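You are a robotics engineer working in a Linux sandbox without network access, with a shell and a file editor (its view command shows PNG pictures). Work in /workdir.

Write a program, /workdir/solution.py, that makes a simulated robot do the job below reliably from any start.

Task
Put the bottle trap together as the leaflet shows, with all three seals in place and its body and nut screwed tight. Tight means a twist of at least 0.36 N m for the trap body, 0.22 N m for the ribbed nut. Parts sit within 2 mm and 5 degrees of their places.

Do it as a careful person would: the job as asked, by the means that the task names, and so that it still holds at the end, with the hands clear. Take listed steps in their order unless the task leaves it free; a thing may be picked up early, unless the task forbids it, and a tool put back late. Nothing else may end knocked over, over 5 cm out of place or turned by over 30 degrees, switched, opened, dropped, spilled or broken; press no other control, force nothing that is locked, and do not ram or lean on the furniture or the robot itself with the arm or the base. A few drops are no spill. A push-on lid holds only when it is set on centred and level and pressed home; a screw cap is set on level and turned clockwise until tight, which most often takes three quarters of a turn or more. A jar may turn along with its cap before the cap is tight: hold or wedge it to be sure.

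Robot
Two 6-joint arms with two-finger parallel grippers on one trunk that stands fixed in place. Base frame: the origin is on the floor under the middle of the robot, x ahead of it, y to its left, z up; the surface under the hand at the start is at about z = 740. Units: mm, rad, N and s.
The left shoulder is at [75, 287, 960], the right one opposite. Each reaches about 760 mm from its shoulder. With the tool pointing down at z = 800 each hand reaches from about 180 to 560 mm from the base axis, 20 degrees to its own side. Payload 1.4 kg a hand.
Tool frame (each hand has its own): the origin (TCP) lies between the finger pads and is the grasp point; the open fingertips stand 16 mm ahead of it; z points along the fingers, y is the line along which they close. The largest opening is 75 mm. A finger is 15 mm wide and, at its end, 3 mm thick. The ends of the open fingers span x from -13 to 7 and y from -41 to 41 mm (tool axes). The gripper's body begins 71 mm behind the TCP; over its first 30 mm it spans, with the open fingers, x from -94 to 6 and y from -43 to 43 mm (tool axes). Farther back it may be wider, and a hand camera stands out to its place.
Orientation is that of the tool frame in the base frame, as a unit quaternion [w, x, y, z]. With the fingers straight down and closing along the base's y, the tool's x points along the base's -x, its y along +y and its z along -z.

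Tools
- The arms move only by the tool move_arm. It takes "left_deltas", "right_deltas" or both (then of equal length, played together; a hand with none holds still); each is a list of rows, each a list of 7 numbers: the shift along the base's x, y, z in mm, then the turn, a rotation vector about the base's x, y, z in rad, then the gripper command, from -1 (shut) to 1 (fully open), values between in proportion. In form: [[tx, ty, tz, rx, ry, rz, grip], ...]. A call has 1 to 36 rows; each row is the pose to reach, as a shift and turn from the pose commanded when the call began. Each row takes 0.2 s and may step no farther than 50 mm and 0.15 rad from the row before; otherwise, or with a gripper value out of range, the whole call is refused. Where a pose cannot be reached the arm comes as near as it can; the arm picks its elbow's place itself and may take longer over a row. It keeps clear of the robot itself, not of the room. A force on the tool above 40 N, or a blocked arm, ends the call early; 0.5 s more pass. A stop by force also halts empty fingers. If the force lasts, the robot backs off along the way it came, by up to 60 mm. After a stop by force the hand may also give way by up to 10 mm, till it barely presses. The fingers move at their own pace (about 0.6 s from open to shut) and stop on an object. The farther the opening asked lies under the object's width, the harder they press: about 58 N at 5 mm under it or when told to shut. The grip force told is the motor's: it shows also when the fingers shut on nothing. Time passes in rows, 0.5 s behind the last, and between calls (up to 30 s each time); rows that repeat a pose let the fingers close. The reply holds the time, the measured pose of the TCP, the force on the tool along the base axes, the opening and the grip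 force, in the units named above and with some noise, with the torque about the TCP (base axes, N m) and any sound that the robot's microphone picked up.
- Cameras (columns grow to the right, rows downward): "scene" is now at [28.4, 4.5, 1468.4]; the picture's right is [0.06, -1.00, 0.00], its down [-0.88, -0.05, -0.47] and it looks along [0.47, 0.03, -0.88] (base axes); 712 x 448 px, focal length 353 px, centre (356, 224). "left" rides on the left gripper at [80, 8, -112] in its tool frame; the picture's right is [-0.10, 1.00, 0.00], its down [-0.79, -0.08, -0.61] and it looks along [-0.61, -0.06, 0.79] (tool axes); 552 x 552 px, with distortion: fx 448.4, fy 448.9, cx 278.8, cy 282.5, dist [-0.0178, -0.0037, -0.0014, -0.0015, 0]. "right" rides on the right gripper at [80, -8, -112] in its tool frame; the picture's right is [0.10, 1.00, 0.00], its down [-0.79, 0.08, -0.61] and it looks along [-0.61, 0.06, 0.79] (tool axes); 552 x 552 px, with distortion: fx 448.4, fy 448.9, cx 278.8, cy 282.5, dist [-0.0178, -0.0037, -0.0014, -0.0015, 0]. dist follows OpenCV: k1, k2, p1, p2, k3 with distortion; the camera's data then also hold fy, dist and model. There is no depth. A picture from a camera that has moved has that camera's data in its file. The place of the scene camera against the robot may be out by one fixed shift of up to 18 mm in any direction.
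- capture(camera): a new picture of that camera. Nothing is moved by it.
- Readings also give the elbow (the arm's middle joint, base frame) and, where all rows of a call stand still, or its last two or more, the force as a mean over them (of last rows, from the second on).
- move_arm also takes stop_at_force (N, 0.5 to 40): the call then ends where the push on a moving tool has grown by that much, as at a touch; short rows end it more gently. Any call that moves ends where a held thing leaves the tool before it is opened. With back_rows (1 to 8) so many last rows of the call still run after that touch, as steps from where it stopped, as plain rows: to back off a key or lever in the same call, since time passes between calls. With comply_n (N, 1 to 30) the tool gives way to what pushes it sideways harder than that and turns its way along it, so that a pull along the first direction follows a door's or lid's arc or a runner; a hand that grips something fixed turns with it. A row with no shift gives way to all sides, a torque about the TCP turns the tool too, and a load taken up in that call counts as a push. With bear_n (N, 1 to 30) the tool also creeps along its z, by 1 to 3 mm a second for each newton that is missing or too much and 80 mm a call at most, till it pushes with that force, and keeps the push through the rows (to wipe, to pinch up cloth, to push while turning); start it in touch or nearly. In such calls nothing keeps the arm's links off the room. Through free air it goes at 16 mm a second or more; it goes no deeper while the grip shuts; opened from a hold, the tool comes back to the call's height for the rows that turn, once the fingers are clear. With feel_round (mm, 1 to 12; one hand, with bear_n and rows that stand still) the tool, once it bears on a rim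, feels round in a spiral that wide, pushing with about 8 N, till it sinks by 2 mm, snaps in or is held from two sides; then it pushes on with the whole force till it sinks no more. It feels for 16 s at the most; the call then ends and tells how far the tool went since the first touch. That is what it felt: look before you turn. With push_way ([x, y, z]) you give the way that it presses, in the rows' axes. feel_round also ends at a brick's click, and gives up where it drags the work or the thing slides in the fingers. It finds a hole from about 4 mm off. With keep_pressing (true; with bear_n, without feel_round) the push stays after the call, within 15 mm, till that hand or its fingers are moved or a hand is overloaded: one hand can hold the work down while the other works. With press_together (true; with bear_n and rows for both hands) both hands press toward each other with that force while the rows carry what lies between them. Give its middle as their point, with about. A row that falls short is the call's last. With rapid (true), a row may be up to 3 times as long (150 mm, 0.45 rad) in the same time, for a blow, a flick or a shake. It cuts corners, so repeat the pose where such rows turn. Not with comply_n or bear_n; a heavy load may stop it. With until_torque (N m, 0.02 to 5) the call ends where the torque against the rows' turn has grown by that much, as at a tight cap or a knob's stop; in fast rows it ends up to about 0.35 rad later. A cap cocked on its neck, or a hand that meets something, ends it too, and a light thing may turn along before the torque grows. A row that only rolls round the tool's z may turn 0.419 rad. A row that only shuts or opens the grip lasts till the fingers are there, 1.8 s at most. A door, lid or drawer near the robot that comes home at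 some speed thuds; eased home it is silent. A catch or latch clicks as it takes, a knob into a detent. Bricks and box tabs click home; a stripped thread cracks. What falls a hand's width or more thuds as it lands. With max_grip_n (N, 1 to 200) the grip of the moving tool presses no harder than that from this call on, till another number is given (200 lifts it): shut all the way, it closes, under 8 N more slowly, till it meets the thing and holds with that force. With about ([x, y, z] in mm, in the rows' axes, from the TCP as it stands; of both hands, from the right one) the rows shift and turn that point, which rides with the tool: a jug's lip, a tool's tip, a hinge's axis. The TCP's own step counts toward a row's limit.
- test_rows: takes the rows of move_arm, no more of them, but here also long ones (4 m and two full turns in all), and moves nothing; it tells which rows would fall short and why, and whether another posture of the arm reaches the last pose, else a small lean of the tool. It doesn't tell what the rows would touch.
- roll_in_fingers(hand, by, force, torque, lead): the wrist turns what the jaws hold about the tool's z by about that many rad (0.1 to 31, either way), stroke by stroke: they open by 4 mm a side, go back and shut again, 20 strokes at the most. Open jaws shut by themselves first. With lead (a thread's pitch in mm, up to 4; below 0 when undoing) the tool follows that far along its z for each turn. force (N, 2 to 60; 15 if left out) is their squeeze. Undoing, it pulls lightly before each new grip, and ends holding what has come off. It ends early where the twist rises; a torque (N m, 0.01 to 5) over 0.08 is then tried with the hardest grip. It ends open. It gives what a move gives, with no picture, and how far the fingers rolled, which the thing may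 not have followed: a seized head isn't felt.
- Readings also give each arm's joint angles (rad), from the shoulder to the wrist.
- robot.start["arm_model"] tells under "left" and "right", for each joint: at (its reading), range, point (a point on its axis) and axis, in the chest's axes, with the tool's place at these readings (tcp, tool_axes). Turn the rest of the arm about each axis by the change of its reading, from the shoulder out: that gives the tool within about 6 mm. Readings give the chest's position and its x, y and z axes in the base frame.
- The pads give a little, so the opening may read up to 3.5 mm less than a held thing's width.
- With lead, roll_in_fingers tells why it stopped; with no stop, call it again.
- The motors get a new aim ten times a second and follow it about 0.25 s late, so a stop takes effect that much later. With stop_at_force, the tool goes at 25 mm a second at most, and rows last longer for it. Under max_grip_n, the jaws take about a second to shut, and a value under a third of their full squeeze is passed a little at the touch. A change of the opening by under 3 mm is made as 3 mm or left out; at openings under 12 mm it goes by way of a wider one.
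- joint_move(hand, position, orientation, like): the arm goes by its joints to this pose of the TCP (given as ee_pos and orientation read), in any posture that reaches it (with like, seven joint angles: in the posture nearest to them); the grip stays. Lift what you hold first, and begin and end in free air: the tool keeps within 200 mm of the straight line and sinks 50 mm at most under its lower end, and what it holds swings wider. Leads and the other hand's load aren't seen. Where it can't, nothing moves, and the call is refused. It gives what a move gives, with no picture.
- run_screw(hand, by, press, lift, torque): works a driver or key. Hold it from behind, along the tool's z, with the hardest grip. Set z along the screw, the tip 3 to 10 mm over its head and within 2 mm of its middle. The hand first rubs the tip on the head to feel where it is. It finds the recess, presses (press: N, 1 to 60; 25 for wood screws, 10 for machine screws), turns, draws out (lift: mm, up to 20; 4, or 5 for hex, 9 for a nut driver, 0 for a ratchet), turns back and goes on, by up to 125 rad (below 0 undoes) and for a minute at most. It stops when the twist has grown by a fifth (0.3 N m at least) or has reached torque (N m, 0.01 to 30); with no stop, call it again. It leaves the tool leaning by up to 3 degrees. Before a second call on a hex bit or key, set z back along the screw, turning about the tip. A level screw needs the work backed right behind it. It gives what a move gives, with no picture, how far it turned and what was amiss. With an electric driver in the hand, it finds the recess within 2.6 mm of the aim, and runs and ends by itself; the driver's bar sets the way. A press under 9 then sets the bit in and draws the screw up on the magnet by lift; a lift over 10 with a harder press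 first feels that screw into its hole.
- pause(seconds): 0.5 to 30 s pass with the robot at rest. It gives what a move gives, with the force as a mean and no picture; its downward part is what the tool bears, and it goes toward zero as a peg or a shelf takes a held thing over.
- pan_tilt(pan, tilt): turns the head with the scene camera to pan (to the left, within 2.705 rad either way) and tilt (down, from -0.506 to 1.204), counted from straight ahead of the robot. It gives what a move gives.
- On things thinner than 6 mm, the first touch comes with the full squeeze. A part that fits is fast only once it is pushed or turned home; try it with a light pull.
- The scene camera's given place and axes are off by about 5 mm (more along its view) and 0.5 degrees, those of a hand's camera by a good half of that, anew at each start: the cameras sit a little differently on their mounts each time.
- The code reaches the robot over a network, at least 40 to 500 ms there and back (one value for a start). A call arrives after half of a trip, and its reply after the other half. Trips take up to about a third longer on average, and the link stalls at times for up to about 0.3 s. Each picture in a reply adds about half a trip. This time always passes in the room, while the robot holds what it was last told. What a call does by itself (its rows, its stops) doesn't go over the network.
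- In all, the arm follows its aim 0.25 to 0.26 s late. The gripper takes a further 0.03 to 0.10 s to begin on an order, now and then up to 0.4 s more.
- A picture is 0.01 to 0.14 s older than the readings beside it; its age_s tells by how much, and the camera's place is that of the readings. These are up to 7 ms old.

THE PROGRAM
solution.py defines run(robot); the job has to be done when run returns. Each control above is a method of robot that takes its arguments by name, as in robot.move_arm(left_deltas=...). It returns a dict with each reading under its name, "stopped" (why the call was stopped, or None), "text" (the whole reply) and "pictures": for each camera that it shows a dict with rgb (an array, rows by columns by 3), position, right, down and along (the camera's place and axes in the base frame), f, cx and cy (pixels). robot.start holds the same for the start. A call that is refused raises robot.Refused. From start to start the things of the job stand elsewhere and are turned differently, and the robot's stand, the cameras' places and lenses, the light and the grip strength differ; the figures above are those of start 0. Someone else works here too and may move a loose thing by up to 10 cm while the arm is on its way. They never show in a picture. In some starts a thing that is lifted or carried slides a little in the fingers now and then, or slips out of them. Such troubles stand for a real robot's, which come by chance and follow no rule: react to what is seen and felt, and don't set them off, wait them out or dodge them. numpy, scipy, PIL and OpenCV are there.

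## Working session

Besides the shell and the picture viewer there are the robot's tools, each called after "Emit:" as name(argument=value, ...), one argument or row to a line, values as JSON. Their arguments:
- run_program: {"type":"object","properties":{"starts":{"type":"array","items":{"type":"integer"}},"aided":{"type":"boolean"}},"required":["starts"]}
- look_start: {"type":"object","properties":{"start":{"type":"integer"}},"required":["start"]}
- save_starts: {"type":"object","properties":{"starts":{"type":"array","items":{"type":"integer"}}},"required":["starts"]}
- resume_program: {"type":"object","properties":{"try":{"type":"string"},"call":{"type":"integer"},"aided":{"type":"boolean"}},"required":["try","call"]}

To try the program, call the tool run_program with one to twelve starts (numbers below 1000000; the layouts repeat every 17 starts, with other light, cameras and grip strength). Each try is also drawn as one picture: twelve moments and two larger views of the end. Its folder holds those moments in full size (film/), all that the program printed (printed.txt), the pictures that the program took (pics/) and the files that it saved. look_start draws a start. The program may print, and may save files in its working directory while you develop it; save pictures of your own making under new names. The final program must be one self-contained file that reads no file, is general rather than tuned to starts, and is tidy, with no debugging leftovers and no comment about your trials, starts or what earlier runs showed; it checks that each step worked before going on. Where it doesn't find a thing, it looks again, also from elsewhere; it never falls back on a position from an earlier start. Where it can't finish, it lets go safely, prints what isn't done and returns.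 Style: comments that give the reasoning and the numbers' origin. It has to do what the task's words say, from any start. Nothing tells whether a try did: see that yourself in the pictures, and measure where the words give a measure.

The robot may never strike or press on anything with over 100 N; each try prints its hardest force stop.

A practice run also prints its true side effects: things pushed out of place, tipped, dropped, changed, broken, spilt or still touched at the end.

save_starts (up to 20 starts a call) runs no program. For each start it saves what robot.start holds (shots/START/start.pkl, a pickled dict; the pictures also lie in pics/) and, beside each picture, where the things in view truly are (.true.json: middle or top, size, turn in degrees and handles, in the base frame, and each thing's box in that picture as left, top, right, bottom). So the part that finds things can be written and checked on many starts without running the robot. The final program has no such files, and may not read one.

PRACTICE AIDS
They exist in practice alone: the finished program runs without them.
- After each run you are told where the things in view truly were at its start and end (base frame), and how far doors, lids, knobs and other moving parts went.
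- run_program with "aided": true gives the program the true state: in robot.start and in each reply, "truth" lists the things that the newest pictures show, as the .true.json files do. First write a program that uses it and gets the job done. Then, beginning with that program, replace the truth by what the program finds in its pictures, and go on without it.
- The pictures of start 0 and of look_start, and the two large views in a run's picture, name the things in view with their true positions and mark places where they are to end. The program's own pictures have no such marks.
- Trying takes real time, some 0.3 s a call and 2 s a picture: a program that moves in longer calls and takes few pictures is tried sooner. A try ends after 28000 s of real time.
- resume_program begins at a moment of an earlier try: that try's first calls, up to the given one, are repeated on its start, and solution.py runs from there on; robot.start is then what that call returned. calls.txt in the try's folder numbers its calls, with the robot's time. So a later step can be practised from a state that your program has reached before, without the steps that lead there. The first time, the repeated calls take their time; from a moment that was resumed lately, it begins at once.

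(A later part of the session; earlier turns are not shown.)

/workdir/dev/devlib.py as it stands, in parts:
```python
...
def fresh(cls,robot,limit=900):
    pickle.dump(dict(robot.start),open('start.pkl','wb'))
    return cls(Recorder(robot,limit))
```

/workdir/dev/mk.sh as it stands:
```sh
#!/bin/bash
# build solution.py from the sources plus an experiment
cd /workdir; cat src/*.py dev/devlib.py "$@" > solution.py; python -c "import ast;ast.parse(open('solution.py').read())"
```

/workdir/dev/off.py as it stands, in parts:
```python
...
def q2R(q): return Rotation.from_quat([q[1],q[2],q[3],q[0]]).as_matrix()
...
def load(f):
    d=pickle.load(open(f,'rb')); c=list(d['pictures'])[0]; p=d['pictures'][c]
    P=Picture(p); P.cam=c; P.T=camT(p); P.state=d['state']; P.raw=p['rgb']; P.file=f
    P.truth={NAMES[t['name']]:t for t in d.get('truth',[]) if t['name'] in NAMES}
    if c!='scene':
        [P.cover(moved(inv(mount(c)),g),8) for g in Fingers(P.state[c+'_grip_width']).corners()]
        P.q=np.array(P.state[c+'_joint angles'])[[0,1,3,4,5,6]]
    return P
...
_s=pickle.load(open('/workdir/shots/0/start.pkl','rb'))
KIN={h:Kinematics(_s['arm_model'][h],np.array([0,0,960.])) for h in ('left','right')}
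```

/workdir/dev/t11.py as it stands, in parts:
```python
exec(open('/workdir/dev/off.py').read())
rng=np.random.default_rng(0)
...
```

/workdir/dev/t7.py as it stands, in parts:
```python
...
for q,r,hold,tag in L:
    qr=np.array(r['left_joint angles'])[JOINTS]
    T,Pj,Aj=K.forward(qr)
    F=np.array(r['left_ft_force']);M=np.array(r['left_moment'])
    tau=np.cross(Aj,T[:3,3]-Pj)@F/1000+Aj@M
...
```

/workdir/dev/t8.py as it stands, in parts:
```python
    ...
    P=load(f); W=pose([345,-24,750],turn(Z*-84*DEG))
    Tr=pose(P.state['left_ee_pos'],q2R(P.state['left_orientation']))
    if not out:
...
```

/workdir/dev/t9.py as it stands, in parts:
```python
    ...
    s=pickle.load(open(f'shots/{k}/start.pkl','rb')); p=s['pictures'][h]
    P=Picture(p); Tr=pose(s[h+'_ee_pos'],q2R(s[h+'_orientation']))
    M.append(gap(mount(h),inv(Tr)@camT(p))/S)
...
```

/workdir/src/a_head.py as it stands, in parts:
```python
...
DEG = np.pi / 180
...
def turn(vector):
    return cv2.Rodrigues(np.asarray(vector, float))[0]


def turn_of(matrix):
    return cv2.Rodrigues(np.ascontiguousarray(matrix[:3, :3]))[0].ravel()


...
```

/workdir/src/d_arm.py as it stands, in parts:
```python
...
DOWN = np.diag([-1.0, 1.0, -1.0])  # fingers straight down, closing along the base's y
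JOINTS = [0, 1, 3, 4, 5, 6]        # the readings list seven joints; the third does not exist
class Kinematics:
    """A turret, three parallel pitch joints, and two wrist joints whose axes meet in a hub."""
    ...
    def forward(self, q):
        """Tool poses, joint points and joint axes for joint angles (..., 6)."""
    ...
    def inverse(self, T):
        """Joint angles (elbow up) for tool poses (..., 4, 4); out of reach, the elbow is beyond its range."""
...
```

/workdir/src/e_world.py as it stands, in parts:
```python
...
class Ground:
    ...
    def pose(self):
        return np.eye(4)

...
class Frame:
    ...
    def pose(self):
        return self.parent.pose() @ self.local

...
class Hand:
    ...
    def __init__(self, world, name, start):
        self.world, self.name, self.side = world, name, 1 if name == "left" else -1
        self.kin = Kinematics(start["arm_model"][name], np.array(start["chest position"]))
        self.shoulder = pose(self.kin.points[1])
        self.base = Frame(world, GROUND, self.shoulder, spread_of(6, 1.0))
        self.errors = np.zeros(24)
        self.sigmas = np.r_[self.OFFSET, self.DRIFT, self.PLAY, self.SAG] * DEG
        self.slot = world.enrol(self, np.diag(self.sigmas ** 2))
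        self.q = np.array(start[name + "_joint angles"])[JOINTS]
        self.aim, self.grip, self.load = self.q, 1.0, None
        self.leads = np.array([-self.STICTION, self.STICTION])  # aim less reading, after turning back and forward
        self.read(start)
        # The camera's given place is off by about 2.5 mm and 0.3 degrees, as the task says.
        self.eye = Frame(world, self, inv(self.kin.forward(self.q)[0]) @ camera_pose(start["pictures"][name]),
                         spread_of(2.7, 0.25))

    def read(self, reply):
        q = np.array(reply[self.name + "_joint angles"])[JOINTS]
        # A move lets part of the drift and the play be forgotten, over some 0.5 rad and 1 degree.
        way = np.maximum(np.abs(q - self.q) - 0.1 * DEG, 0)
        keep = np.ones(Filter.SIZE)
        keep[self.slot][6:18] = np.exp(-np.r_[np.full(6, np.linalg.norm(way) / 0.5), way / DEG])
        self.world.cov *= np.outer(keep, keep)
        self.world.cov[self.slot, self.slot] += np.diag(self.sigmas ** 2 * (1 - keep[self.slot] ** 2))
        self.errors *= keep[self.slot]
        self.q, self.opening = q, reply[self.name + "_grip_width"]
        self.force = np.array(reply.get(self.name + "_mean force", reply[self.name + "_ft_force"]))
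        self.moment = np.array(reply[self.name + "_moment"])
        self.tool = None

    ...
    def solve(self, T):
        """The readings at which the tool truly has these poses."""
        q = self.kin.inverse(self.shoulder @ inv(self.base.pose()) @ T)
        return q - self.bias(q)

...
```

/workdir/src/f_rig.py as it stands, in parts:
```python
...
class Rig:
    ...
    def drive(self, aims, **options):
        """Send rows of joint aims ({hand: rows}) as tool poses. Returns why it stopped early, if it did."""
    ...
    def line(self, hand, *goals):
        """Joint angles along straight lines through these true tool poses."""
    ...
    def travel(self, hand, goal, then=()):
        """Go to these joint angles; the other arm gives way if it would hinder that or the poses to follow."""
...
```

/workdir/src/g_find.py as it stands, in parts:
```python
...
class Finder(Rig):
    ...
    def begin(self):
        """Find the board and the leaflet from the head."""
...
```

View /workdir/pics/a.png

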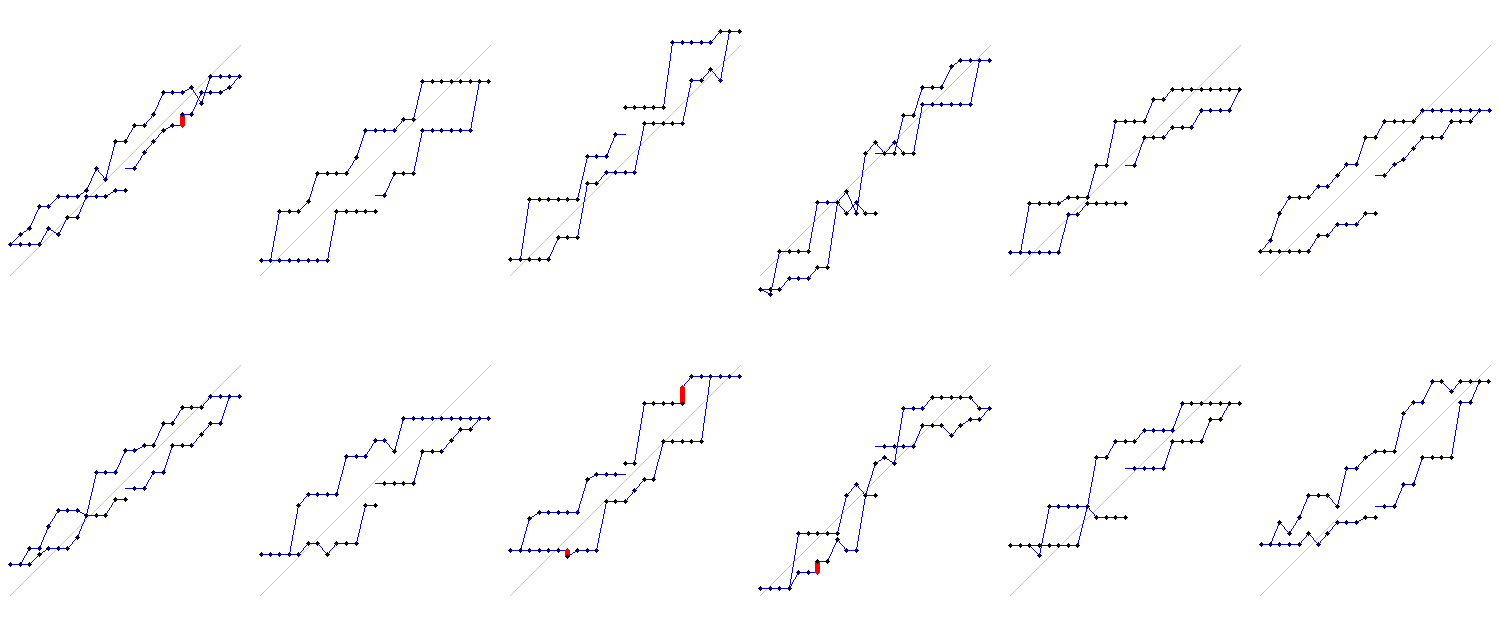

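```bash
cd /workdir; cat > dev/t13.py <<'E'
exec(open('/workdir/dev/off.py').read())
def replies(p):
    f=open(p,'rb'); L=[]
    while True:
        try: L.append(pickle.load(f))
        except EOFError: return L
L=replies('runs/010_start12/replies.pkl')
h='left'; K=Kinematics(L[0][2]['arm_model'][h],np.array([0,0,960.]))
prev=None
for n,kw,r in L[6:36]:
    if h+'_ee_pos' not in r: continue
    q=np.array(r[h+'_joint angles'])[JOINTS]; T=K.forward(q)[0]
    E=pose(r[h+'_ee_pos'],q2R(r[h+'_orientation']))
    qe=K.inverse(E)
    if prev is None: prev=q
    print(n[:5],np.round((q-prev)*1000).astype(int),((qe-prev)*1000).round(1),r[h+'_ee_pos'],(T[:3,3]-E[:3,3]).round(1),r[h+'_ft_force'],r[h+'_elbow'])
p=L[3][2]['pictures']['scene']; print({k:v for k,v in L[0][2]['pictures']['left'].items() if k!='rgb'})
E
python dev/t13.py
```

```text
move_ [0 0 0 0 0 0] [-1.   0.  -0.4 -0.  -0.1 -1. ] [350.7, 168.9, 900.2] [-0.3 -0.3 -0.1] [-0.8, 0.3, -0.2] [166.9, 257.8, 1205.9]
move_ [ 3  4 -4  2  5  2] [ 3.7  2.5 -3.4  0.8  6.3  1.7] [351.0, 168.2, 900.0] [-0.2  0.1 -0.3] [-2.3, 1.6, -0.7] [168.0, 258.0, 1206.0]
move_ [ 5  4 -4  0  5  3] [ 5.   1.4 -1.9 -0.4  4.4  3. ] [350.6, 167.5, 900.0] [ 0.4 -0.  -0.3] [-0.6, 1.4, -0.2] [168.1, 256.9, 1205.9]
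move_ [ 7  4 -4  0  5  5] [ 5.9  2.9 -3.1 -0.6  4.4  5.9] [350.8, 167.0, 899.8] [-0.1 -0.2 -0.1] [-0.6, 0.7, 0.2] [168.1, 256.9, 1205.9]
move_ [  8  12 -12   9   7   7] [  9.9  12.8 -12.6   8.7   7.    7.9] [350.5, 166.1, 899.1] [0.  0.7 0.1] [-1.5, 0.2, 0.3] [169.9, 255.9, 1205.0]
move_ [  8  12 -12   9   7   7] [  9.9  12.8 -12.6   8.7   7.    7.9] [350.5, 166.1, 899.1] [0.  0.7 0.1] [-1.3, 1.2, -0.8] [169.9, 255.9, 1205.0]
pause [ 10  12 -12   9   7   7] [  9.8  13.1 -13.1   8.8   7.    7.8] [350.6, 166.1, 899.1] [-0.3  0.1  0.1] [-2.1, 0.7, -0.3] [169.9, 255.9, 1205.0]
move_ [ 10  12 -12   9   7   7] [ 10.1  13.2 -13.3   8.9   7.    8.1] [350.6, 166.0, 899.1] [-0.3  0.2  0.1] [-1.0, 0.2, 0.0] [169.9, 255.9, 1205.0]
move_ [ 14  12 -12   9  10  10] [ 13.1  13.5 -13.6   9.7   8.9   9.1] [350.2, 165.4, 899.1] [-0.3 -0.   0.1] [-0.6, 0.5, 0.0] [168.9, 256.2, 1205.1]
move_ [ 14  12 -12   9  10  10] [ 13.4  13.6 -13.8   9.8   8.9   9.4] [350.2, 165.3, 899.1] [-0.3  0.1  0.1] [-0.6, -0.2, 0.0] [168.9, 256.2, 1205.1]
move_ [ 14  12 -12   9  10  10] [ 13.4  13.6 -13.8   9.8   8.9   9.4] [350.2, 165.3, 899.1] [-0.3  0.1  0.1] [-0.3, 0.1, 0.0] [168.9, 256.2, 1205.1]
move_ [ 15  21 -23  17  10  12] [ 14.9  21.7 -22.8  17.7  10.3  10.9] [350.4, 164.9, 898.8] [ 0.2 -0.2  0.2] [-2.0, 0.7, -0.6] [171.1, 254.9, 1204.0]
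move_ [ 17  21 -23  17  14  12] [ 16.7  22.  -23.5  17.8  14.7  12.8] [350.6, 164.9, 898.8] [ 0.  -0.2  0.2] [-0.6, 0.6, -0.1] [171.0, 254.0, 1203.9]
move_ [ 17  21 -23  17  14  12] [ 16.7  22.  -23.5  17.8  14.7  12.8] [350.6, 164.9, 898.8] [ 0.  -0.2  0.2] [-1.3, 0.8, 0.4] [171.0, 254.0, 1203.9]
move_ [ 17  21 -23  17  14  12] [ 16.7  22.  -23.5  17.8  14.7  12.8] [350.6, 164.9, 898.8] [ 0.  -0.2  0.2] [-0.3, 0.6, 1.1] [171.0, 254.0, 1203.9]
move_ [ 17  21 -23  17  14  12] [ 16.7  22.  -23.5  17.8  14.7  12.8] [350.6, 164.9, 898.8] [ 0.  -0.2  0.2] [-0.4, -0.1, 0.4] [171.0, 254.0, 1203.9]
move_ [ 12  21 -23  16  14  12] [ 12.8  21.8 -25.   16.8  13.7  12.9] [351.7, 165.6, 899.1] [-0.2  0.5 -0.2] [1.9, -1.7, 0.7] [171.0, 255.0, 1204.0]
move_ [ 15  21 -19  12  14  12] [ 14.2  20.4 -19.3  11.8  11.8  10.2] [351.0, 165.2, 898.2] [-0.1  0.1 -0.3] [4.8, -1.2, 0.5] [171.0, 255.0, 1204.0]
move_ [ 14  21 -19  12  14  12] [ 13.4  22.5 -20.6  13.6  12.9  11.5] [351.0, 165.6, 897.9] [-0. -0.  0.] [0.6, -1.0, 0.7] [171.0, 255.0, 1204.0]
pause [ 14  21 -19  12  14  12] [ 13.4  22.5 -20.6  13.6  12.9  11.5] [351.0, 165.6, 897.9] [-0. -0.  0.] [0.8, -0.6, 0.5] [171.0, 255.0, 1204.0]
move_ [ 14  21 -19  12  14  12] [ 13.5  22.1 -20.1  13.5  12.9  11.6] [350.9, 165.6, 897.9] [ 0.1 -0.   0. ] [0.7, -0.5, 1.3] [171.0, 255.0, 1204.0]
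move_ [14 14 -9  7 12 10] [12.  14.6 -9.9  7.4 10.  10. ] [349.8, 166.1, 897.9] [-0.3 -0.2 -0. ] [-4.0, 1.7, -0.6] [170.1, 255.1, 1204.9]
move_ [10 14 -9  7 12 10] [  9.7  15.4 -11.    7.8  10.    9.8] [350.3, 166.7, 897.9] [-0.2  0.4 -0. ] [-0.5, 0.2, -0.2] [170.0, 256.1, 1204.9]
move_ [ 8 12 -7  0  8 10] [ 8.5 11.8 -7.   0.4  8.5 10.5] [351.1, 166.5, 897.9] [ 0.1  0.1 -0.1] [1.7, -1.4, -0.9] [170.0, 256.1, 1204.9]
move_ [ 8 12 -7  0  8 10] [ 9.5 12.2 -7.2  0.9 10.4 11.5] [351.0, 166.5, 897.8] [0.2 0.1 0. ] [1.4, -1.3, 0.1] [170.0, 256.1, 1204.9]
move_ [ 5 12 -7  2  8  7] [ 5.6 13.8 -8.4  2.2  9.6  7.6] [351.4, 167.7, 897.6] [-0.3  0.1  0.3] [0.2, -0.7, 0.6] [170.0, 256.1, 1204.9]
move_ [ 5 12 -7  0  8  7] [ 5.6 13.8 -8.4  2.2  9.6  7.6] [351.4, 167.7, 897.6] [ 0.2 -0.1  0.2] [0.4, -2.1, -0.1] [170.0, 256.1, 1204.9]
move_ [ -2   7   2 -11   0   2] [ -3.    6.4   2.7 -12.8  -3.1   1. ] [352.4, 168.3, 897.2] [-0.2  0.2 -0. ] [0.8, -1.1, 0.4] [169.1, 257.9, 1206.0]
move_ [ 0  4  2 -7  0  2] [-1.8  4.3  2.3 -7.7 -1.9  0.3] [351.4, 168.5, 898.1] [-0.2 -0.3  0.1] [-3.3, 0.5, -1.3] [168.0, 258.0, 1206.1]
move_ [-4  4  2 -9 -6  0] [-3.8  3.7  1.8 -8.2 -5.7  0.3] [351.7, 168.4, 898.4] [ 0.1 -0.  -0.1] [-3.6, -0.6, -0.4] [168.0, 258.0, 1206.1]
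{'position': array([ 231. ,  129.2, 1095.6]), 'right': array([ 0.1 ,  0.99, -0.01]), 'down': array([ 0.79, -0.08,  0.61]), 'along': array([ 0.61, -0.07, -0.79]), 'f': 448.4, 'cx': 278.8, 'cy': 282.5, 'fy': 448.9, 'dist': array([-0.02, -0.  , -0.  , -0.  ,  0.  ]), 'model': 'radial', 'age_s': 0.131}
```

```bash
cd /workdir; python - <<'E'
s=open('src/e_world.py').read()
s=s.replace("""        self.q = np.array(start[name + "_joint angles"])[JOINTS]
""","""        self.q = self.angles(start)
""").replace("""    def read(self, reply):
        q = np.array(reply[self.name + "_joint angles"])[JOINTS]
""","""    def angles(self, reply):
        \"\"\"The joint angles behind the tool's pose, which is read more finely than they are.\"\"\"
        w, x, y, z = reply[self.name + "_orientation"]
        return self.kin.inverse(pose(reply[self.name + "_ee_pos"], Rotation.from_quat([x, y, z, w]).as_matrix()))

    def read(self, reply):
        q = self.angles(reply)
""")
open('src/e_world.py','w').write(s)
E
cat > dev/x3.py <<'E'
def run(robot):
    rig=fresh(Handler,robot,200)
    rig.begin()
    out=[]
    for h in rig.hands: rig.travel(h,h.solve(pose([350,h.side*230,880],DOWN if h.side>0 else turn(Z*.7)@turn(Y*-.5)@DOWN)))
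    def rec(tag):
        out.append((tag,rig.robot.t,[(h.kin.forward(h.aim)[0],h.kin.forward(h.q)[0],h.aim.copy(),h.q.copy()) for h in rig.hands]))
    rec('start')
    base={h:h.kin.forward(h.aim)[0] for h in rig.hands}
    seq=np.r_[np.arange(1,9),np.arange(7,-9,-1),np.arange(-7,1)]*.6
    for ax in range(3):
        for k,d in enumerate(seq):
            rig.drive({h:h.kin.inverse(pose(np.eye(3)[ax]*d)@base[h])[None] for h in rig.hands}); rec(ax)
    pickle.dump(out,open('out.pkl','wb'))
E
dev/mk.sh dev/x3.py
cat > dev/t12.py <<'E'
import pickle,numpy as np,cv2,sys
np.set_printoptions(precision=2,suppress=True,linewidth=200)
im=np.full((640*len(sys.argv[1:])//2*1,1500,3),255,np.uint8)
for r,f in enumerate(sys.argv[1:]):
  out=pickle.load(open(f,'rb')); D=np.pi/180
  for h in (0,1):
    b=out[0][2][h][0][:3,3]
    for ax in range(3):
        st=[o for o in out if o[0]==ax]
        A=np.array([o[2][h][0][:3,3]-b for o in st]); Q=np.array([o[2][h][1][:3,3]-b for o in st])
        c=np.array([125+250*(ax+3*h),160+320*r]); k=22
        cv2.line(im,tuple(c+[-115,115]),tuple(c+[115,-115]),(200,200,200))
        for j,col in enumerate([(0,0,255),(0,160,0),(255,0,0)]):
            P=[(int(c[0]+k*a),int(c[1]-k*q)) for a,q in zip(A[:,ax],Q[:,j])]
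            for p,q in zip(P[:-1],P[1:]):
                cv2.line(im,p,q,col,1); cv2.circle(im,q,2 if j==ax else 1,col,-1)
cv2.imwrite('pics/a.png',im)
E
```

```text
(no output)
```

Emit:
run_program(
  starts=[9,12],
  aided=true,
)

```text
start 9: the program ran to its end; ended at 106 s after 101 calls; force stops 0; side effects: none; picture: runs/011_start9/film.png
truly, at the start (base frame, mm): trap cup middle [518.0, 172.0, 777.0], turned 156.0 degrees; cup seal middle [371.0, 85.0, 761.0], turned -84.0 degrees; dip tube middle [399.0, 20.0, 798.0], turned -100.0 degrees; cone washer middle [392.0, -135.0, 763.0], turned -84.0 degrees; inlet pipe middle [524.0, -272.0, 791.0], turned -16.0 degrees; flat washer middle [400.0, -224.0, 761.0], turned -84.0 degrees; trap body middle [380.0, 222.0, 776.0], turned 125.0 degrees; ribbed nut middle [560.0, -89.0, 759.0], turned 81.0 degrees; trap parts board middle [431.0, -25.0, 752.0], turned -84.0 degrees
truly, at the end (base frame, mm): trap cup middle [518.0, 172.0, 777.0], turned 156.0 degrees; cup seal middle [371.0, 85.0, 761.0], turned -84.0 degrees; dip tube middle [399.0, 20.0, 798.0], turned -100.0 degrees; cone washer middle [392.0, -135.0, 763.0], turned -84.0 degrees; inlet pipe middle [524.0, -272.0, 791.0], turned -16.0 degrees; flat washer middle [400.0, -224.0, 761.0], turned -84.0 degrees; trap body middle [380.0, 222.0, 776.0], turned 125.0 degrees; ribbed nut middle [560.0, -89.0, 759.0], turned 81.0 degrees; trap parts board middle [431.0, -25.0, 752.0], turned -84.0 degrees

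start 12: the program ran to its end; ended at 83 s after 101 calls; force stops 0; side effects: none; picture: runs/011_start12/film.png
truly, at the start (base frame, mm): trap cup middle [539.0, 19.0, 777.0], turned 159.0 degrees; cup seal middle [387.0, 121.0, 761.0], turned -82.0 degrees; dip tube middle [553.0, 124.0, 798.0], turned 149.0 degrees; cone washer middle [419.0, -97.0, 763.0], turned -82.0 degrees; inlet pipe middle [371.0, -262.0, 791.0], turned -132.0 degrees; flat washer middle [433.0, -186.0, 761.0], turned -82.0 degrees; trap body middle [389.0, 241.0, 776.0], turned -178.0 degrees; ribbed nut middle [338.0, -115.0, 759.0], turned -141.0 degrees; trap parts board middle [454.0, 14.0, 752.0], turned -82.0 degrees
truly, at the end (base frame, mm): trap cup middle [539.0, 19.0, 777.0], turned 159.0 degrees; cup seal middle [387.0, 121.0, 761.0], turned -82.0 degrees; dip tube middle [553.0, 124.0, 798.0], turned 149.0 degrees; cone washer middle [419.0, -97.0, 763.0], turned -82.0 degrees; inlet pipe middle [371.0, -262.0, 791.0], turned -132.0 degrees; flat washer middle [433.0, -186.0, 761.0], turned -82.0 degrees; trap body middle [389.0, 241.0, 776.0], turned -178.0 degrees; ribbed nut middle [338.0, -115.0, 759.0], turned -141.0 degrees; trap parts board middle [454.0, 14.0, 752.0], turned -82.0 degrees
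```

```bash
cd /workdir; python dev/t12.py runs/011_start12/out.pkl runs/011_start9/out.pkl; python - <<'E'
import pickle,numpy as np
np.set_printoptions(precision=1,suppress=True,linewidth=200)
out=pickle.load(open('runs/011_start12/out.pkl','rb'))
b=out[0][2][0][2]
for o in out[1:33]+out[65:97:2]: print(o[0],(o[2][0][2]-b)*1000,(o[2][0][3]-b)*1000)
E
```

```text
0 [-0.4  2.1 -2.8  0.8 -0.  -0.4] [-3.3 -8.   7.4  0.8  0.3 -6.5]
0 [-0.7  4.2 -5.7  1.5 -0.  -0.7] [-2.9 -2.3  0.4  4.  -0.1 -6.1]
0 [-1.1  6.2 -8.6  2.3 -0.  -1.1] [-3.4 -2.9  0.2  1.   0.7 -6.6]
0 [ -1.4   8.3 -11.4   3.1  -0.   -1.4] [-2.1  1.1 -5.3  0.5  1.2 -5.3]
0 [ -1.8  10.4 -14.3   3.9  -0.   -1.8] [-2.9  0.6 -5.5  1.1  1.1 -6.1]
0 [ -2.2  12.5 -17.2   4.7  -0.   -2.2] [ -3.1   5.6 -10.2   0.9   1.1  -6.3]
0 [ -2.5  14.6 -20.1   5.5  -0.   -2.5] [ -3.1   6.  -10.7   1.    1.1  -6.3]
0 [ -2.9  16.7 -22.9   6.3  -0.   -2.9] [ -2.4  10.7 -15.5   1.1   1.1  -5.6]
0 [ -2.5  14.6 -20.1   5.5  -0.   -2.5] [ -3.4  10.3 -15.3   1.4   1.1  -4.7]
0 [ -2.2  12.5 -17.2   4.7  -0.   -2.2] [ -3.2  10.3 -15.4   1.4   1.2  -4.4]
0 [ -1.8  10.4 -14.3   3.9  -0.   -1.8] [ -3.4  10.3 -15.3   1.4   1.1  -4.7]
0 [ -1.4   8.3 -11.4   3.1  -0.   -1.4] [ -3.4   9.9 -14.9   1.2   1.1  -4.6]
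0 [-1.1  6.2 -8.6  2.3 -0.  -1.1] [ -3.8  10.5 -10.3   2.   -0.1  -5. ]
0 [-0.7  4.2 -5.7  1.5 -0.  -0.7] [-1.5  9.5 -9.8  2.8  1.9 -4.8]
0 [-0.4  2.1 -2.8  0.8 -0.  -0.4] [-1.   8.7 -7.9  3.7  1.5 -4.2]
0 [ 0.  0.  0. -0.  0.  0.] [-0.2  5.8 -3.5  2.2  1.5 -3.4]
0 [ 0.4 -2.1  2.8 -0.8  0.   0.4] [-0.4  5.5 -2.6  1.7  1.5 -3.6]
0 [ 0.7 -4.2  5.7 -1.5  0.   0.7] [-0.7  2.2  1.9  0.4  1.5 -3.9]
0 [ 1.1 -6.2  8.5 -2.3  0.   1.1] [-0.9 -2.1  7.  -0.3  1.5 -4.1]
0 [ 1.5 -8.3 11.3 -3.   0.   1.5] [-1.  -0.6  5.6  1.4  1.1 -4.2]
0 [  1.8 -10.4  14.2  -3.8   0.    1.8] [-0.9 -7.1 14.1 -2.6  1.5 -4.1]
0 [  2.2 -12.5  17.   -4.5   0.    2.2] [-1.1 -5.3 12.1 -0.3  1.1 -4.3]
0 [  2.6 -14.5  19.8  -5.3   0.    2.6] [ -0.4 -10.1  17.4  -2.8   1.5  -3.6]
0 [  2.9 -16.6  22.6  -6.    0.    2.9] [ -0.3 -10.3  18.1  -3.3   1.5  -3.6]
0 [  2.6 -14.5  19.8  -5.3   0.    2.6] [-0.5 -8.5 16.1 -1.1  1.1 -3.8]
0 [  2.2 -12.5  17.   -4.5   0.    2.2] [ 0.3 -8.2 16.  -1.4  1.1 -2.9]
0 [  1.8 -10.4  14.2  -3.8   0.    1.8] [ 0.  -8.4 15.9 -1.   1.1 -3.2]
0 [ 1.5 -8.3 11.3 -3.   0.   1.5] [ 0.  -9.3 16.3 -2.5  1.5 -3.2]
0 [ 1.1 -6.2  8.5 -2.3  0.   1.1] [ 0.  -9.4 16.  -2.1  1.5 -3.2]
0 [ 0.7 -4.2  5.7 -1.5  0.   0.7] [-0.2 -8.3  9.7 -3.1  0.8 -3.4]
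0 [ 0.4 -2.1  2.8 -0.8  0.   0.4] [-0.2 -8.5  9.4 -2.7  0.8 -3.4]
0 [ 0.  0.  0. -0.  0.  0.] [-0.6 -6.9  6.5 -3.3  1.2 -3.8]
2 [ 0.  -0.8 -1.4  2.2  0.   0. ] [ 3.3 -3.9  0.7 -0.6  1.2  4.1]
2 [ 0.  -2.4 -4.3  6.7  0.   0. ] [ 0.7 -5.7  2.3  1.7  0.8 -0.6]
2 [ 0.  -4.  -7.3 11.2  0.   0. ] [ 0.9 -2.9 -5.4  8.5  0.3 -0.3]
2 [  0.   -5.5 -10.2  15.7   0.    0. ] [ 2.  -3.5 -4.7 10.3 -0.1 -1.2]
2 [  0.   -5.5 -10.2  15.7   0.    0. ] [ 1.9 -3.4 -5.6 11.2 -0.1 -1.3]
2 [ 0.  -4.  -7.3 11.2  0.   0. ] [ 1.9 -2.9 -5.8 10.9 -0.1 -1.4]
2 [ 0.  -2.4 -4.3  6.7  0.   0. ] [ 2.1 -3.4 -3.9  5.5  0.8 -1.1]
2 [ 0.  -0.8 -1.4  2.2  0.   0. ] [ 1.6 -2.3 -5.3  3.9  1.2 -1.7]
2 [ 0.   0.8  1.4 -2.2  0.   0. ] [ 2.4 -3.5 -2.4  2.1  1.2 -0.8]
2 [ 0.   2.4  4.3 -6.7  0.   0. ] [-0.8 -1.4  0.7 -5.4 -0.4 -2. ]
2 [  0.    4.1   7.1 -11.2   0.    0. ] [-0.  -1.2  3.8 -8.8 -0.4 -3.2]
2 [  0.    5.8   9.9 -15.7   0.    0. ] [  1.3  -0.7   7.  -12.4  -0.4  -1.9]
2 [  0.    5.8   9.9 -15.7   0.    0. ] [  0.7   1.   10.3 -17.3  -0.4  -2.5]
2 [  0.    4.1   7.1 -11.2   0.    0. ] [  0.4   2.1   6.9 -12.8   1.2  -0.9]
2 [ 0.   2.4  4.3 -6.7  0.   0. ] [  1.5   1.1   7.9 -10.7   0.8  -1.8]
2 [ 0.   0.8  1.4 -2.2  0.   0. ] [ 1.   1.   7.5 -6.3 -0.1 -2.2]
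```

View /workdir/pics/a.png

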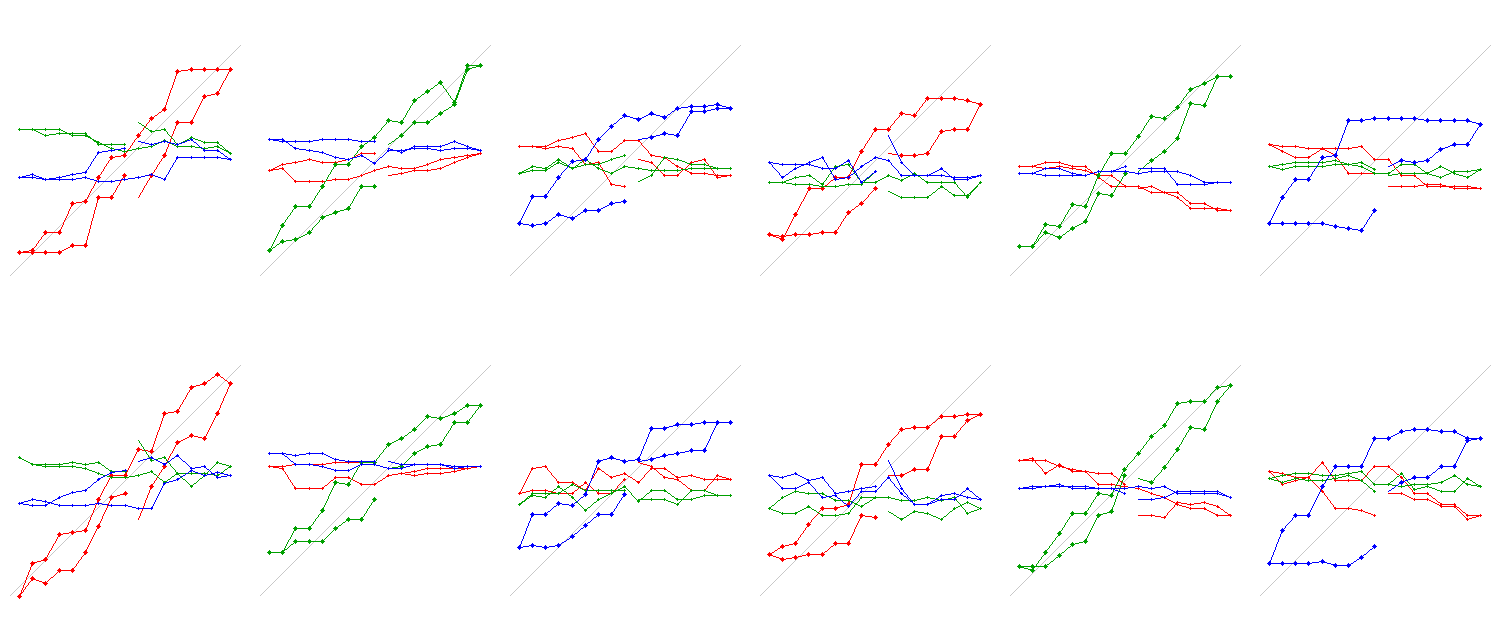

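```bash
cd /workdir; cat > dev/x3.py <<'E'
def run(robot):
    rig=fresh(Handler,robot,200)
    rig.begin()
    out=[]
    for h in rig.hands: rig.travel(h,h.solve(pose([350,h.side*230,880],DOWN if h.side>0 else turn(Z*.7)@turn(Y*-.5)@DOWN)))
    def rec(tag):
        out.append((tag,rig.robot.t,[(h.kin.forward(h.aim)[0],h.kin.forward(h.q)[0],h.aim.copy(),h.q.copy()) for h in rig.hands]))
    rec('start')
    base={h:h.aim.copy() for h in rig.hands}
    W=np.array([[0,0,0,0,0,2.5*DEG],[0]*6])
    seq=np.r_[np.arange(1,11),np.arange(9,-11,-1),np.arange(-9,1)]*.1*DEG
    for tag,v in enumerate([(1,1,-1,1,1,1),(1,1,1,-1,-1,0)]):
        for k,d in enumerate(seq):
            rig.drive({h:base[h]+d*np.array(v)+W for h in rig.hands}); rec(tag)
    pickle.dump(out,open('out.pkl','wb'))
E
dev/mk.sh dev/x3.py
cat > dev/t12.py <<'E'
import pickle,numpy as np,cv2,sys
im=np.full((1000,1500,3),255,np.uint8); D=np.pi/180
for r,f in enumerate(sys.argv[1:]):
  out=pickle.load(open(f,'rb'))
  for h in (0,1):
    b=out[0][2][h][2]
    for tag in (0,1):
      st=[o for o in out if o[0]==tag]
      A=np.array([o[2][h][2] for o in st]); Q=np.array([o[2][h][3] for o in st])
      for j in range(6):
        c=np.array([125+250*j,125+250*(h+2*r)]); k=105
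        cv2.line(im,tuple(c+[-115,115]),tuple(c+[115,-115]),(200,200,200))
        P=[(int(c[0]+k*(a-b[j])/D),int(c[1]-k*(q-b[j])/D)) for a,q in zip(A[:,j],Q[:,j])]
        col=[(0,0,255),(255,0,0)][tag]
        for p,q in zip(P[:-1],P[1:]): cv2.line(im,p,q,col,1); cv2.circle(im,q,2,col,-1)
cv2.imwrite('pics/a.png',im)
E
```

```text
(no output)
```

Emit:
run_program(
  starts=[9,12],
  aided=true,
)

```text
start 9: the program ran to its end; ended at 106 s after 85 calls; force stops 0; side effects: none; picture: runs/012_start9/film.png
truly, at the start (base frame, mm): trap cup middle [518.0, 172.0, 777.0], turned 156.0 degrees; cup seal middle [371.0, 85.0, 761.0], turned -84.0 degrees; dip tube middle [399.0, 20.0, 798.0], turned -100.0 degrees; cone washer middle [392.0, -135.0, 763.0], turned -84.0 degrees; inlet pipe middle [524.0, -272.0, 791.0], turned -16.0 degrees; flat washer middle [400.0, -224.0, 761.0], turned -84.0 degrees; trap body middle [380.0, 222.0, 776.0], turned 125.0 degrees; ribbed nut middle [560.0, -89.0, 759.0], turned 81.0 degrees; trap parts board middle [431.0, -25.0, 752.0], turned -84.0 degrees
truly, at the end (base frame, mm): trap cup middle [518.0, 172.0, 777.0], turned 156.0 degrees; cup seal middle [371.0, 85.0, 761.0], turned -84.0 degrees; dip tube middle [399.0, 20.0, 798.0], turned -100.0 degrees; cone washer middle [392.0, -135.0, 763.0], turned -84.0 degrees; inlet pipe middle [524.0, -272.0, 791.0], turned -16.0 degrees; flat washer middle [400.0, -224.0, 761.0], turned -84.0 degrees; trap body middle [380.0, 222.0, 776.0], turned 125.0 degrees; ribbed nut middle [560.0, -89.0, 759.0], turned 81.0 degrees; trap parts board middle [431.0, -25.0, 752.0], turned -84.0 degrees

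start 12: the program ran to its end; ended at 87 s after 85 calls; force stops 0; side effects: none; picture: runs/012_start12/film.png
truly, at the start (base frame, mm): trap cup middle [539.0, 19.0, 777.0], turned 159.0 degrees; cup seal middle [387.0, 121.0, 761.0], turned -82.0 degrees; dip tube middle [553.0, 124.0, 798.0], turned 149.0 degrees; cone washer middle [419.0, -97.0, 763.0], turned -82.0 degrees; inlet pipe middle [371.0, -262.0, 791.0], turned -132.0 degrees; flat washer middle [433.0, -186.0, 761.0], turned -82.0 degrees; trap body middle [389.0, 241.0, 776.0], turned -178.0 degrees; ribbed nut middle [338.0, -115.0, 759.0], turned -141.0 degrees; trap parts board middle [454.0, 14.0, 752.0], turned -82.0 degrees
truly, at the end (base frame, mm): trap cup middle [539.0, 19.0, 777.0], turned 159.0 degrees; cup seal middle [387.0, 121.0, 761.0], turned -82.0 degrees; dip tube middle [553.0, 124.0, 798.0], turned 149.0 degrees; cone washer middle [419.0, -97.0, 763.0], turned -82.0 degrees; inlet pipe middle [371.0, -262.0, 791.0], turned -132.0 degrees; flat washer middle [433.0, -186.0, 761.0], turned -82.0 degrees; trap body middle [389.0, 241.0, 776.0], turned -178.0 degrees; ribbed nut middle [338.0, -115.0, 759.0], turned -141.0 degrees; trap parts board middle [454.0, 14.0, 752.0], turned -82.0 degrees
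```

```bash
cd /workdir; python dev/t12.py runs/012_start12/out.pkl runs/012_start9/out.pkl
```

```text
(no output)
```

View /workdir/pics/a.png

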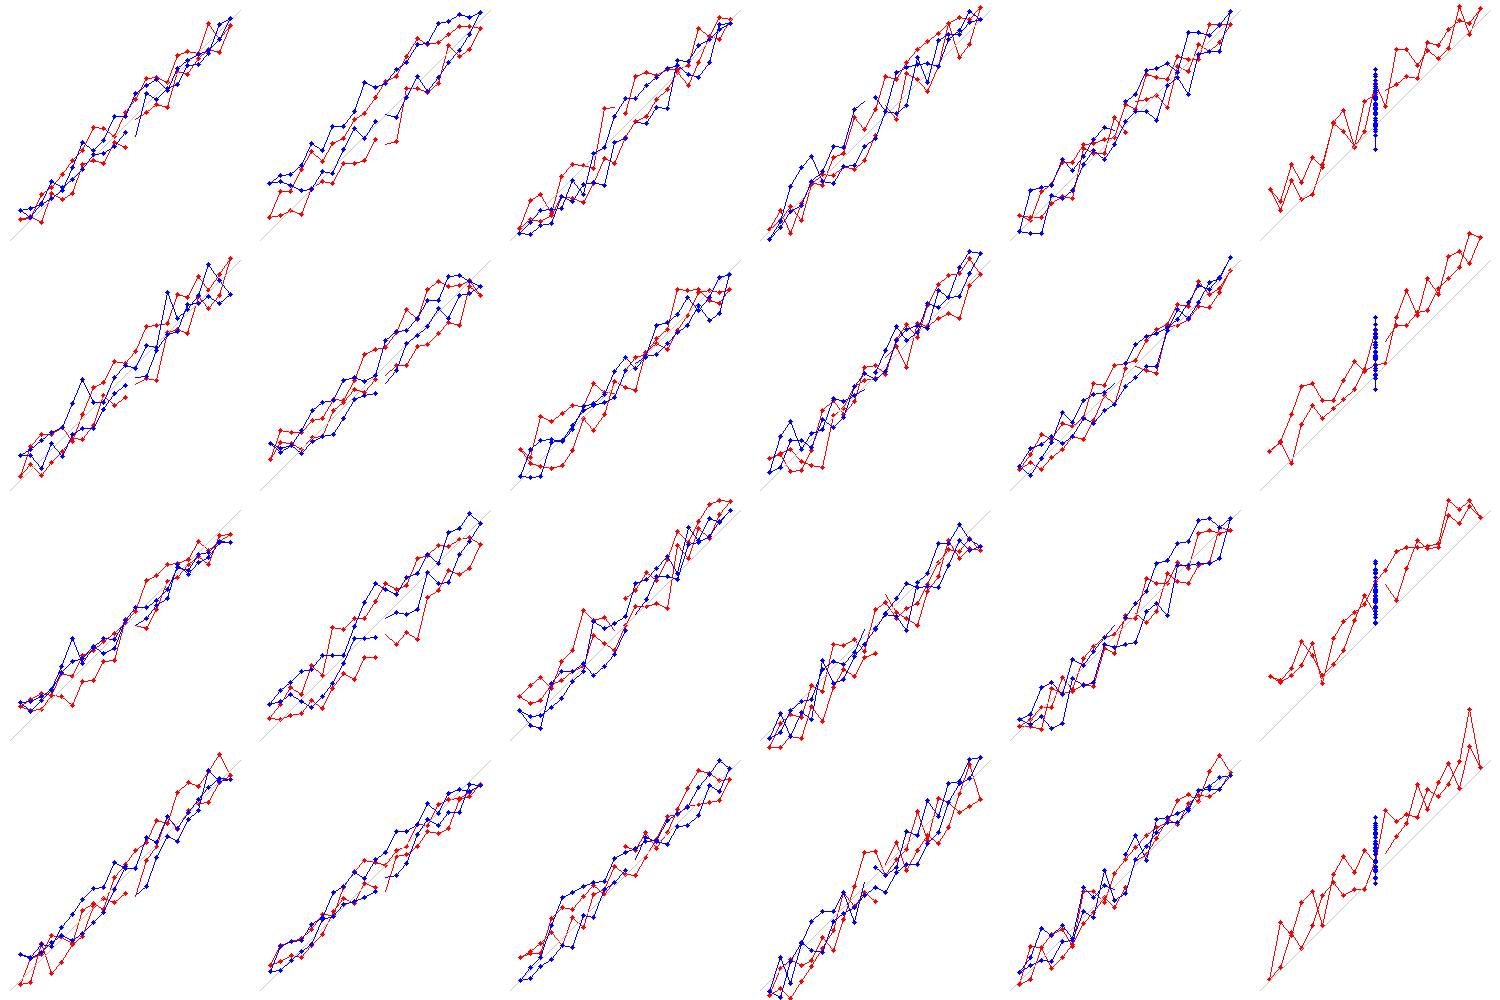

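```bash
cd /workdir; cat > dev/t14.py <<'E'
exec(open('/workdir/dev/off.py').read())
np.set_printoptions(precision=1,suppress=True,linewidth=200)
out=pickle.load(open('runs/012_start12/out.pkl','rb'))
def replies(p):
    f=open(p,'rb'); L=[]
    while True:
        try: L.append(pickle.load(f))
        except EOFError: return L
L=replies('runs/012_start12/replies.pkl')[-80:]
st=out[1:]
for o,(n,kw,r) in list(zip(st,L))[40:72]:
    A,Q,a,q=o[2][0]
    raw=np.array(r['left_joint angles'])[JOINTS]
    print((A-Q)[:3,3],turn_of(A[:3,:3]@Q[:3,:3].T)*1000,'|',(a-q)*1000,(a-raw)*1000,'|',r['left_moment'],r['left_orientation'])
E
python dev/t14.py
```

```text
[ 0.6 -1.3 -0.5] [-1.7 -4.  -4.5] | [ 3.6  0.1  1.3 -5.7 -0.8 -0.9] [ 2.8  0.9  0.3 -6.8 -1.8 -2.7] | [0.0, 0.02, 0.0] [-0.002, -0.002, 1.0, -0.002]
[ 0.2  0.3 -1.5] [-3.1  0.  -6.3] | [-1.8  2.3  3.2 -6.1 -3.  -8. ] [-2.4  2.6  2.  -4.6 -3.5 -7.7] | [-0.02, -0.01, 0.04] [-0.001, -0.002, 1.0, -0.002]
[-0.7 -0.6 -0.7] [-2.4  2.1 -2. ] | [ 1.   0.6  2.4 -1.4 -2.8 -1. ] [-0.7  1.4  2.8 -3.3 -4.3 -2.7] | [0.04, -0.07, 0.07] [-0.001, 0.001, 1.0, -0.003]
[-0.7 -0.4 -0.6] [-1.7  0.2 -1.7] | [ 1.  -1.1  4.3 -3.4 -1.7 -0.8] [ 0.1  1.1  0.5 -1.1 -2.  -2.7] | [-0.05, 0.01, 0.07] [-0.003, 0.002, 1.0, -0.004]
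[ 0.5 -0.7 -0.5] [-1.1  0.3 -5.5] | [ 2.   3.1 -2.  -1.  -1.1 -3.5] [ 1.8  2.9 -0.7 -2.8 -1.8 -4.7] | [0.0, -0.02, 0.01] [-0.004, 0.001, 1.0, -0.005]
[-0.1 -0.9 -0.7] [-4.4  2.4 -3.2] | [ 0.6  2.6 -0.1 -1.1 -4.8 -2.6] [-0.5  2.6 -1.  -1.5 -5.5 -2.7] | [-0.04, 0.01, 0.02] [-0.004, 0.003, 1.0, -0.004]
[-0.4 -0.8 -0.3] [-1.7  2.4 -6.9] | [ 2.2  1.9 -1.   1.1 -2.2 -4.7] [ 1.3  2.4 -1.2  0.7 -2.3 -4.7] | [0.03, -0.01, 0.0] [-0.005, 0.002, 1.0, -0.006]
[-0.5 -1.  -0.3] [-3.   2.5 -4.6] | [ 2.   1.6 -0.2  0.5 -3.5 -2.7] [ 3.   1.1  0.5 -1.  -4.  -4.7] | [0.0, 0.04, 0.0] [-0.006, 0.004, 1.0, -0.006]
[-0.4 -0.1 -0. ] [-4.4  2.6 -6.3] | [-1.   0.6 -0.2  1.3 -4.8 -7.4] [-2.2  0.9 -0.7  2.2 -5.8 -7.7] | [-0.04, -0.01, 0.03] [-0.007, 0.004, 1.0, -0.006]
[-0.4  0.4  0.3] [ 0.3  0.7 -4.1] | [-0.2 -1.2  0.5  1.6  0.2 -4.3] [-0.5  0.6 -1.   2.5 -0.5 -4.7] | [-0.04, 0.0, 0.02] [-0.009, 0.006, 1.0, -0.009]
[0.4 0.  0.8] [ 1.6 -3.4 -4.3] | [ 1.4 -2.2 -1.   0.3  2.4 -2.9] [ 1.8 -1.1 -2.7  2.2  1.2 -2.7] | [-0.01, -0.06, 0.03] [-0.01, 0.005, 1.0, -0.009]
[0.1 0.1 0.4] [ 2.9 -5.5 -0.6] | [ 1.6 -4.4  3.5 -3.8  4.1  1.1] [ 1.  -2.9  2.5 -3.   3.   1.3] | [0.04, 0.02, 0.04] [-0.01, 0.006, 1.0, -0.009]
[ 0.1 -0.4  0.3] [-1.7 -5.5  1.1] | [ 0.6 -5.   4.4 -5.2 -0.5  1.7] [-0.7 -4.6  2.8 -4.3 -0.3  1.3] | [-0.03, -0.02, 0.04] [-0.009, 0.006, 1.0, -0.006]
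[1.2 0.  1.1] [-0.4 -9.6  0.9] | [-0.2 -6.3  2.1 -5.3  1.7  0.7] [-0.5 -6.4  1.  -4.5  1.5  1.3] | [0.0, -0.02, 0.07] [-0.01, 0.005, 1.0, -0.006]
[0.8 0.7 1.6] [ 0.9 -5.7 -5.4] | [-0.6 -4.9 -1.2  0.7  2.2 -6.1] [-0.2 -6.1 -0.7  0.2  3.2 -7.7] | [0.0, 0.01, 0.02] [-0.007, 0.001, 1.0, -0.006]
[ 0.5 -0.4  2.4] [-1.8 -5.8 -5.7] | [ 1.3 -6.4 -2.4  2.7 -0.4 -4.4] [ 1.1 -5.9 -2.5  1.9 -0.  -4.7] | [0.07, 0.04, 0.03] [-0.006, 0.0, 1.0, -0.004]
[1.  0.5 2. ] [-2.4 -5.9 -2. ] | [-2.4 -5.2 -2.6  1.6 -1.1 -4.4] [-1.7 -5.6 -1.2  0.7 -0.3 -4.7] | [-0.02, -0.02, 0.04] [-0.005, 0.001, 1.0, -0.003]
[1.  1.3 2.3] [ 0.9 -6.  -2.2] | [-3.1 -5.7 -3.1  3.3  2.2 -5.4] [-3.4 -4.4 -3.   2.4  1.5 -5.7] | [0.01, 0.03, 0.01] [-0.004, 0.0, 1.0, -0.004]
[1.1 1.1 2. ] [ 0.3 -6.   3.5] | [-3.4 -5.1 -2.6  1.9  1.5  0.1] [-2.2 -4.1 -4.7  2.2  3.2  1.3] | [0.0, 0.02, 0.02] [-0.003, 0.002, 1.0, -0.003]
[ 1.5 -0.   2.7] [-2.4 -8.1  1.2] | [-1.4 -6.2 -4.4  2.2 -0.6 -0.1] [-1.9 -3.8 -6.4  1.9 -0.  -0.7] | [0.0, 0.0, 0.02] [-0.003, 0.0, 1.0, -0.001]
[2.1 0.5 3.1] [ -3.  -12.2   1. ] | [-3.1 -8.8 -3.2 -0.5 -0.4 -2.1] [-3.7 -5.6 -4.2  2.7 -0.3 -0.7] | [-0.02, 0.01, 0.02] [-0.004, -0.001, 1.0, 0.0]
[0.1 0.5 1.6] [ 0.3 -4.2  0.7] | [-0.9 -5.8  0.2  1.5  1.2 -0.2] [-0.4 -6.3  1.1  0.4  1.4  1.3] | [-0.01, 0.01, 0.04] [0.001, -0.002, 1.0, -0.001]
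[0.3 1.2 1.5] [ 3.7 -4.3 -3.5] | [-1.  -4.9 -0.6  2.   4.5 -4.5] [-2.2 -4.1 -0.7  2.2  3.2 -5.7] | [0.01, 0.01, 0.01] [0.002, -0.005, 1.0, -0.002]
[0.4 1.3 0.8] [-0.9 -6.4  2.2] | [-4.1 -6.7  4.5 -4.3  0.4 -1.9] [-3.9 -3.8  0.6 -1.1 -0.1 -2.7] | [0.05, 0.08, 0.0] [0.002, -0.003, 1.0, 0.001]
[-0.1  0.7  1.2] [ 0.4 -2.4  2. ] | [-1.7 -4.5  0.6  1.6  0.9  0.3] [-0.7 -4.6  0.8  0.6  1.7  1.3] | [0.0, 0.05, 0.06] [0.005, -0.004, 1.0, 0.001]
[0.5 0.5 1.2] [ 3.8 -8.5  3.7] | [ 0.4 -7.3  3.4 -3.6  5.4  4.1] [-0.4 -6.3  2.1 -1.6  4.4  2.3] | [0.02, -0.08, 0.05] [0.003, -0.004, 1.0, 0.0]
[0.5 0.2 1.1] [-0.8 -6.6 -4.5] | [ 0.  -5.6  1.8 -2.8  0.5 -4.5] [-0.1 -6.1  2.3 -2.9  1.2 -4.7] | [-0.02, 0.02, 0.08] [0.005, -0.009, 1.0, 0.003]
[0.7 0.7 1.5] [ 0.6 -6.6 -6.7] | [-0.7 -5.7  0.3 -1.   1.8 -7.5] [ 0.1 -5.8  0.6 -1.1  2.9 -5.7] | [0.0, -0.04, 0.03] [0.006, -0.011, 1.0, 0.003]
[0.9 1.3 1.9] [ 2.  -8.6 -5. ] | [-1.8 -7.3  0.5 -1.3  3.5 -6.8] [-1.6 -7.6  0.8 -3.4  2.7 -7.7] | [-0.02, 0.01, 0.02] [0.006, -0.011, 1.0, 0.003]
[0.5 0.9 2.1] [-2.6 -6.7 -3.2] | [-3.2 -7.7  0.6 -0.  -1.4 -6.4] [-3.4 -7.3  1.1 -1.6 -2.6 -5.7] | [0.0, 0.0, 0.02] [0.008, -0.011, 1.0, 0.006]
[0.4 0.1 1.2] [-2.  -6.7 -3. ] | [-0.4 -6.4  2.5 -3.1 -0.8 -3.4] [-1.6 -5.6  2.8 -3.4 -2.3 -4.7] | [0.01, -0.03, 0.06] [0.007, -0.01, 1.0, 0.005]
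[-0.1  0.4  0.5] [-1.4 -2.6 -4.8] | [-1.  -3.8  2.7 -1.7 -1.  -5.7] [ 0.1 -3.8  2.6 -3.1 -2.1 -5.7] | [0.02, -0.02, 0.05] [0.008, -0.01, 1.0, 0.004]
```

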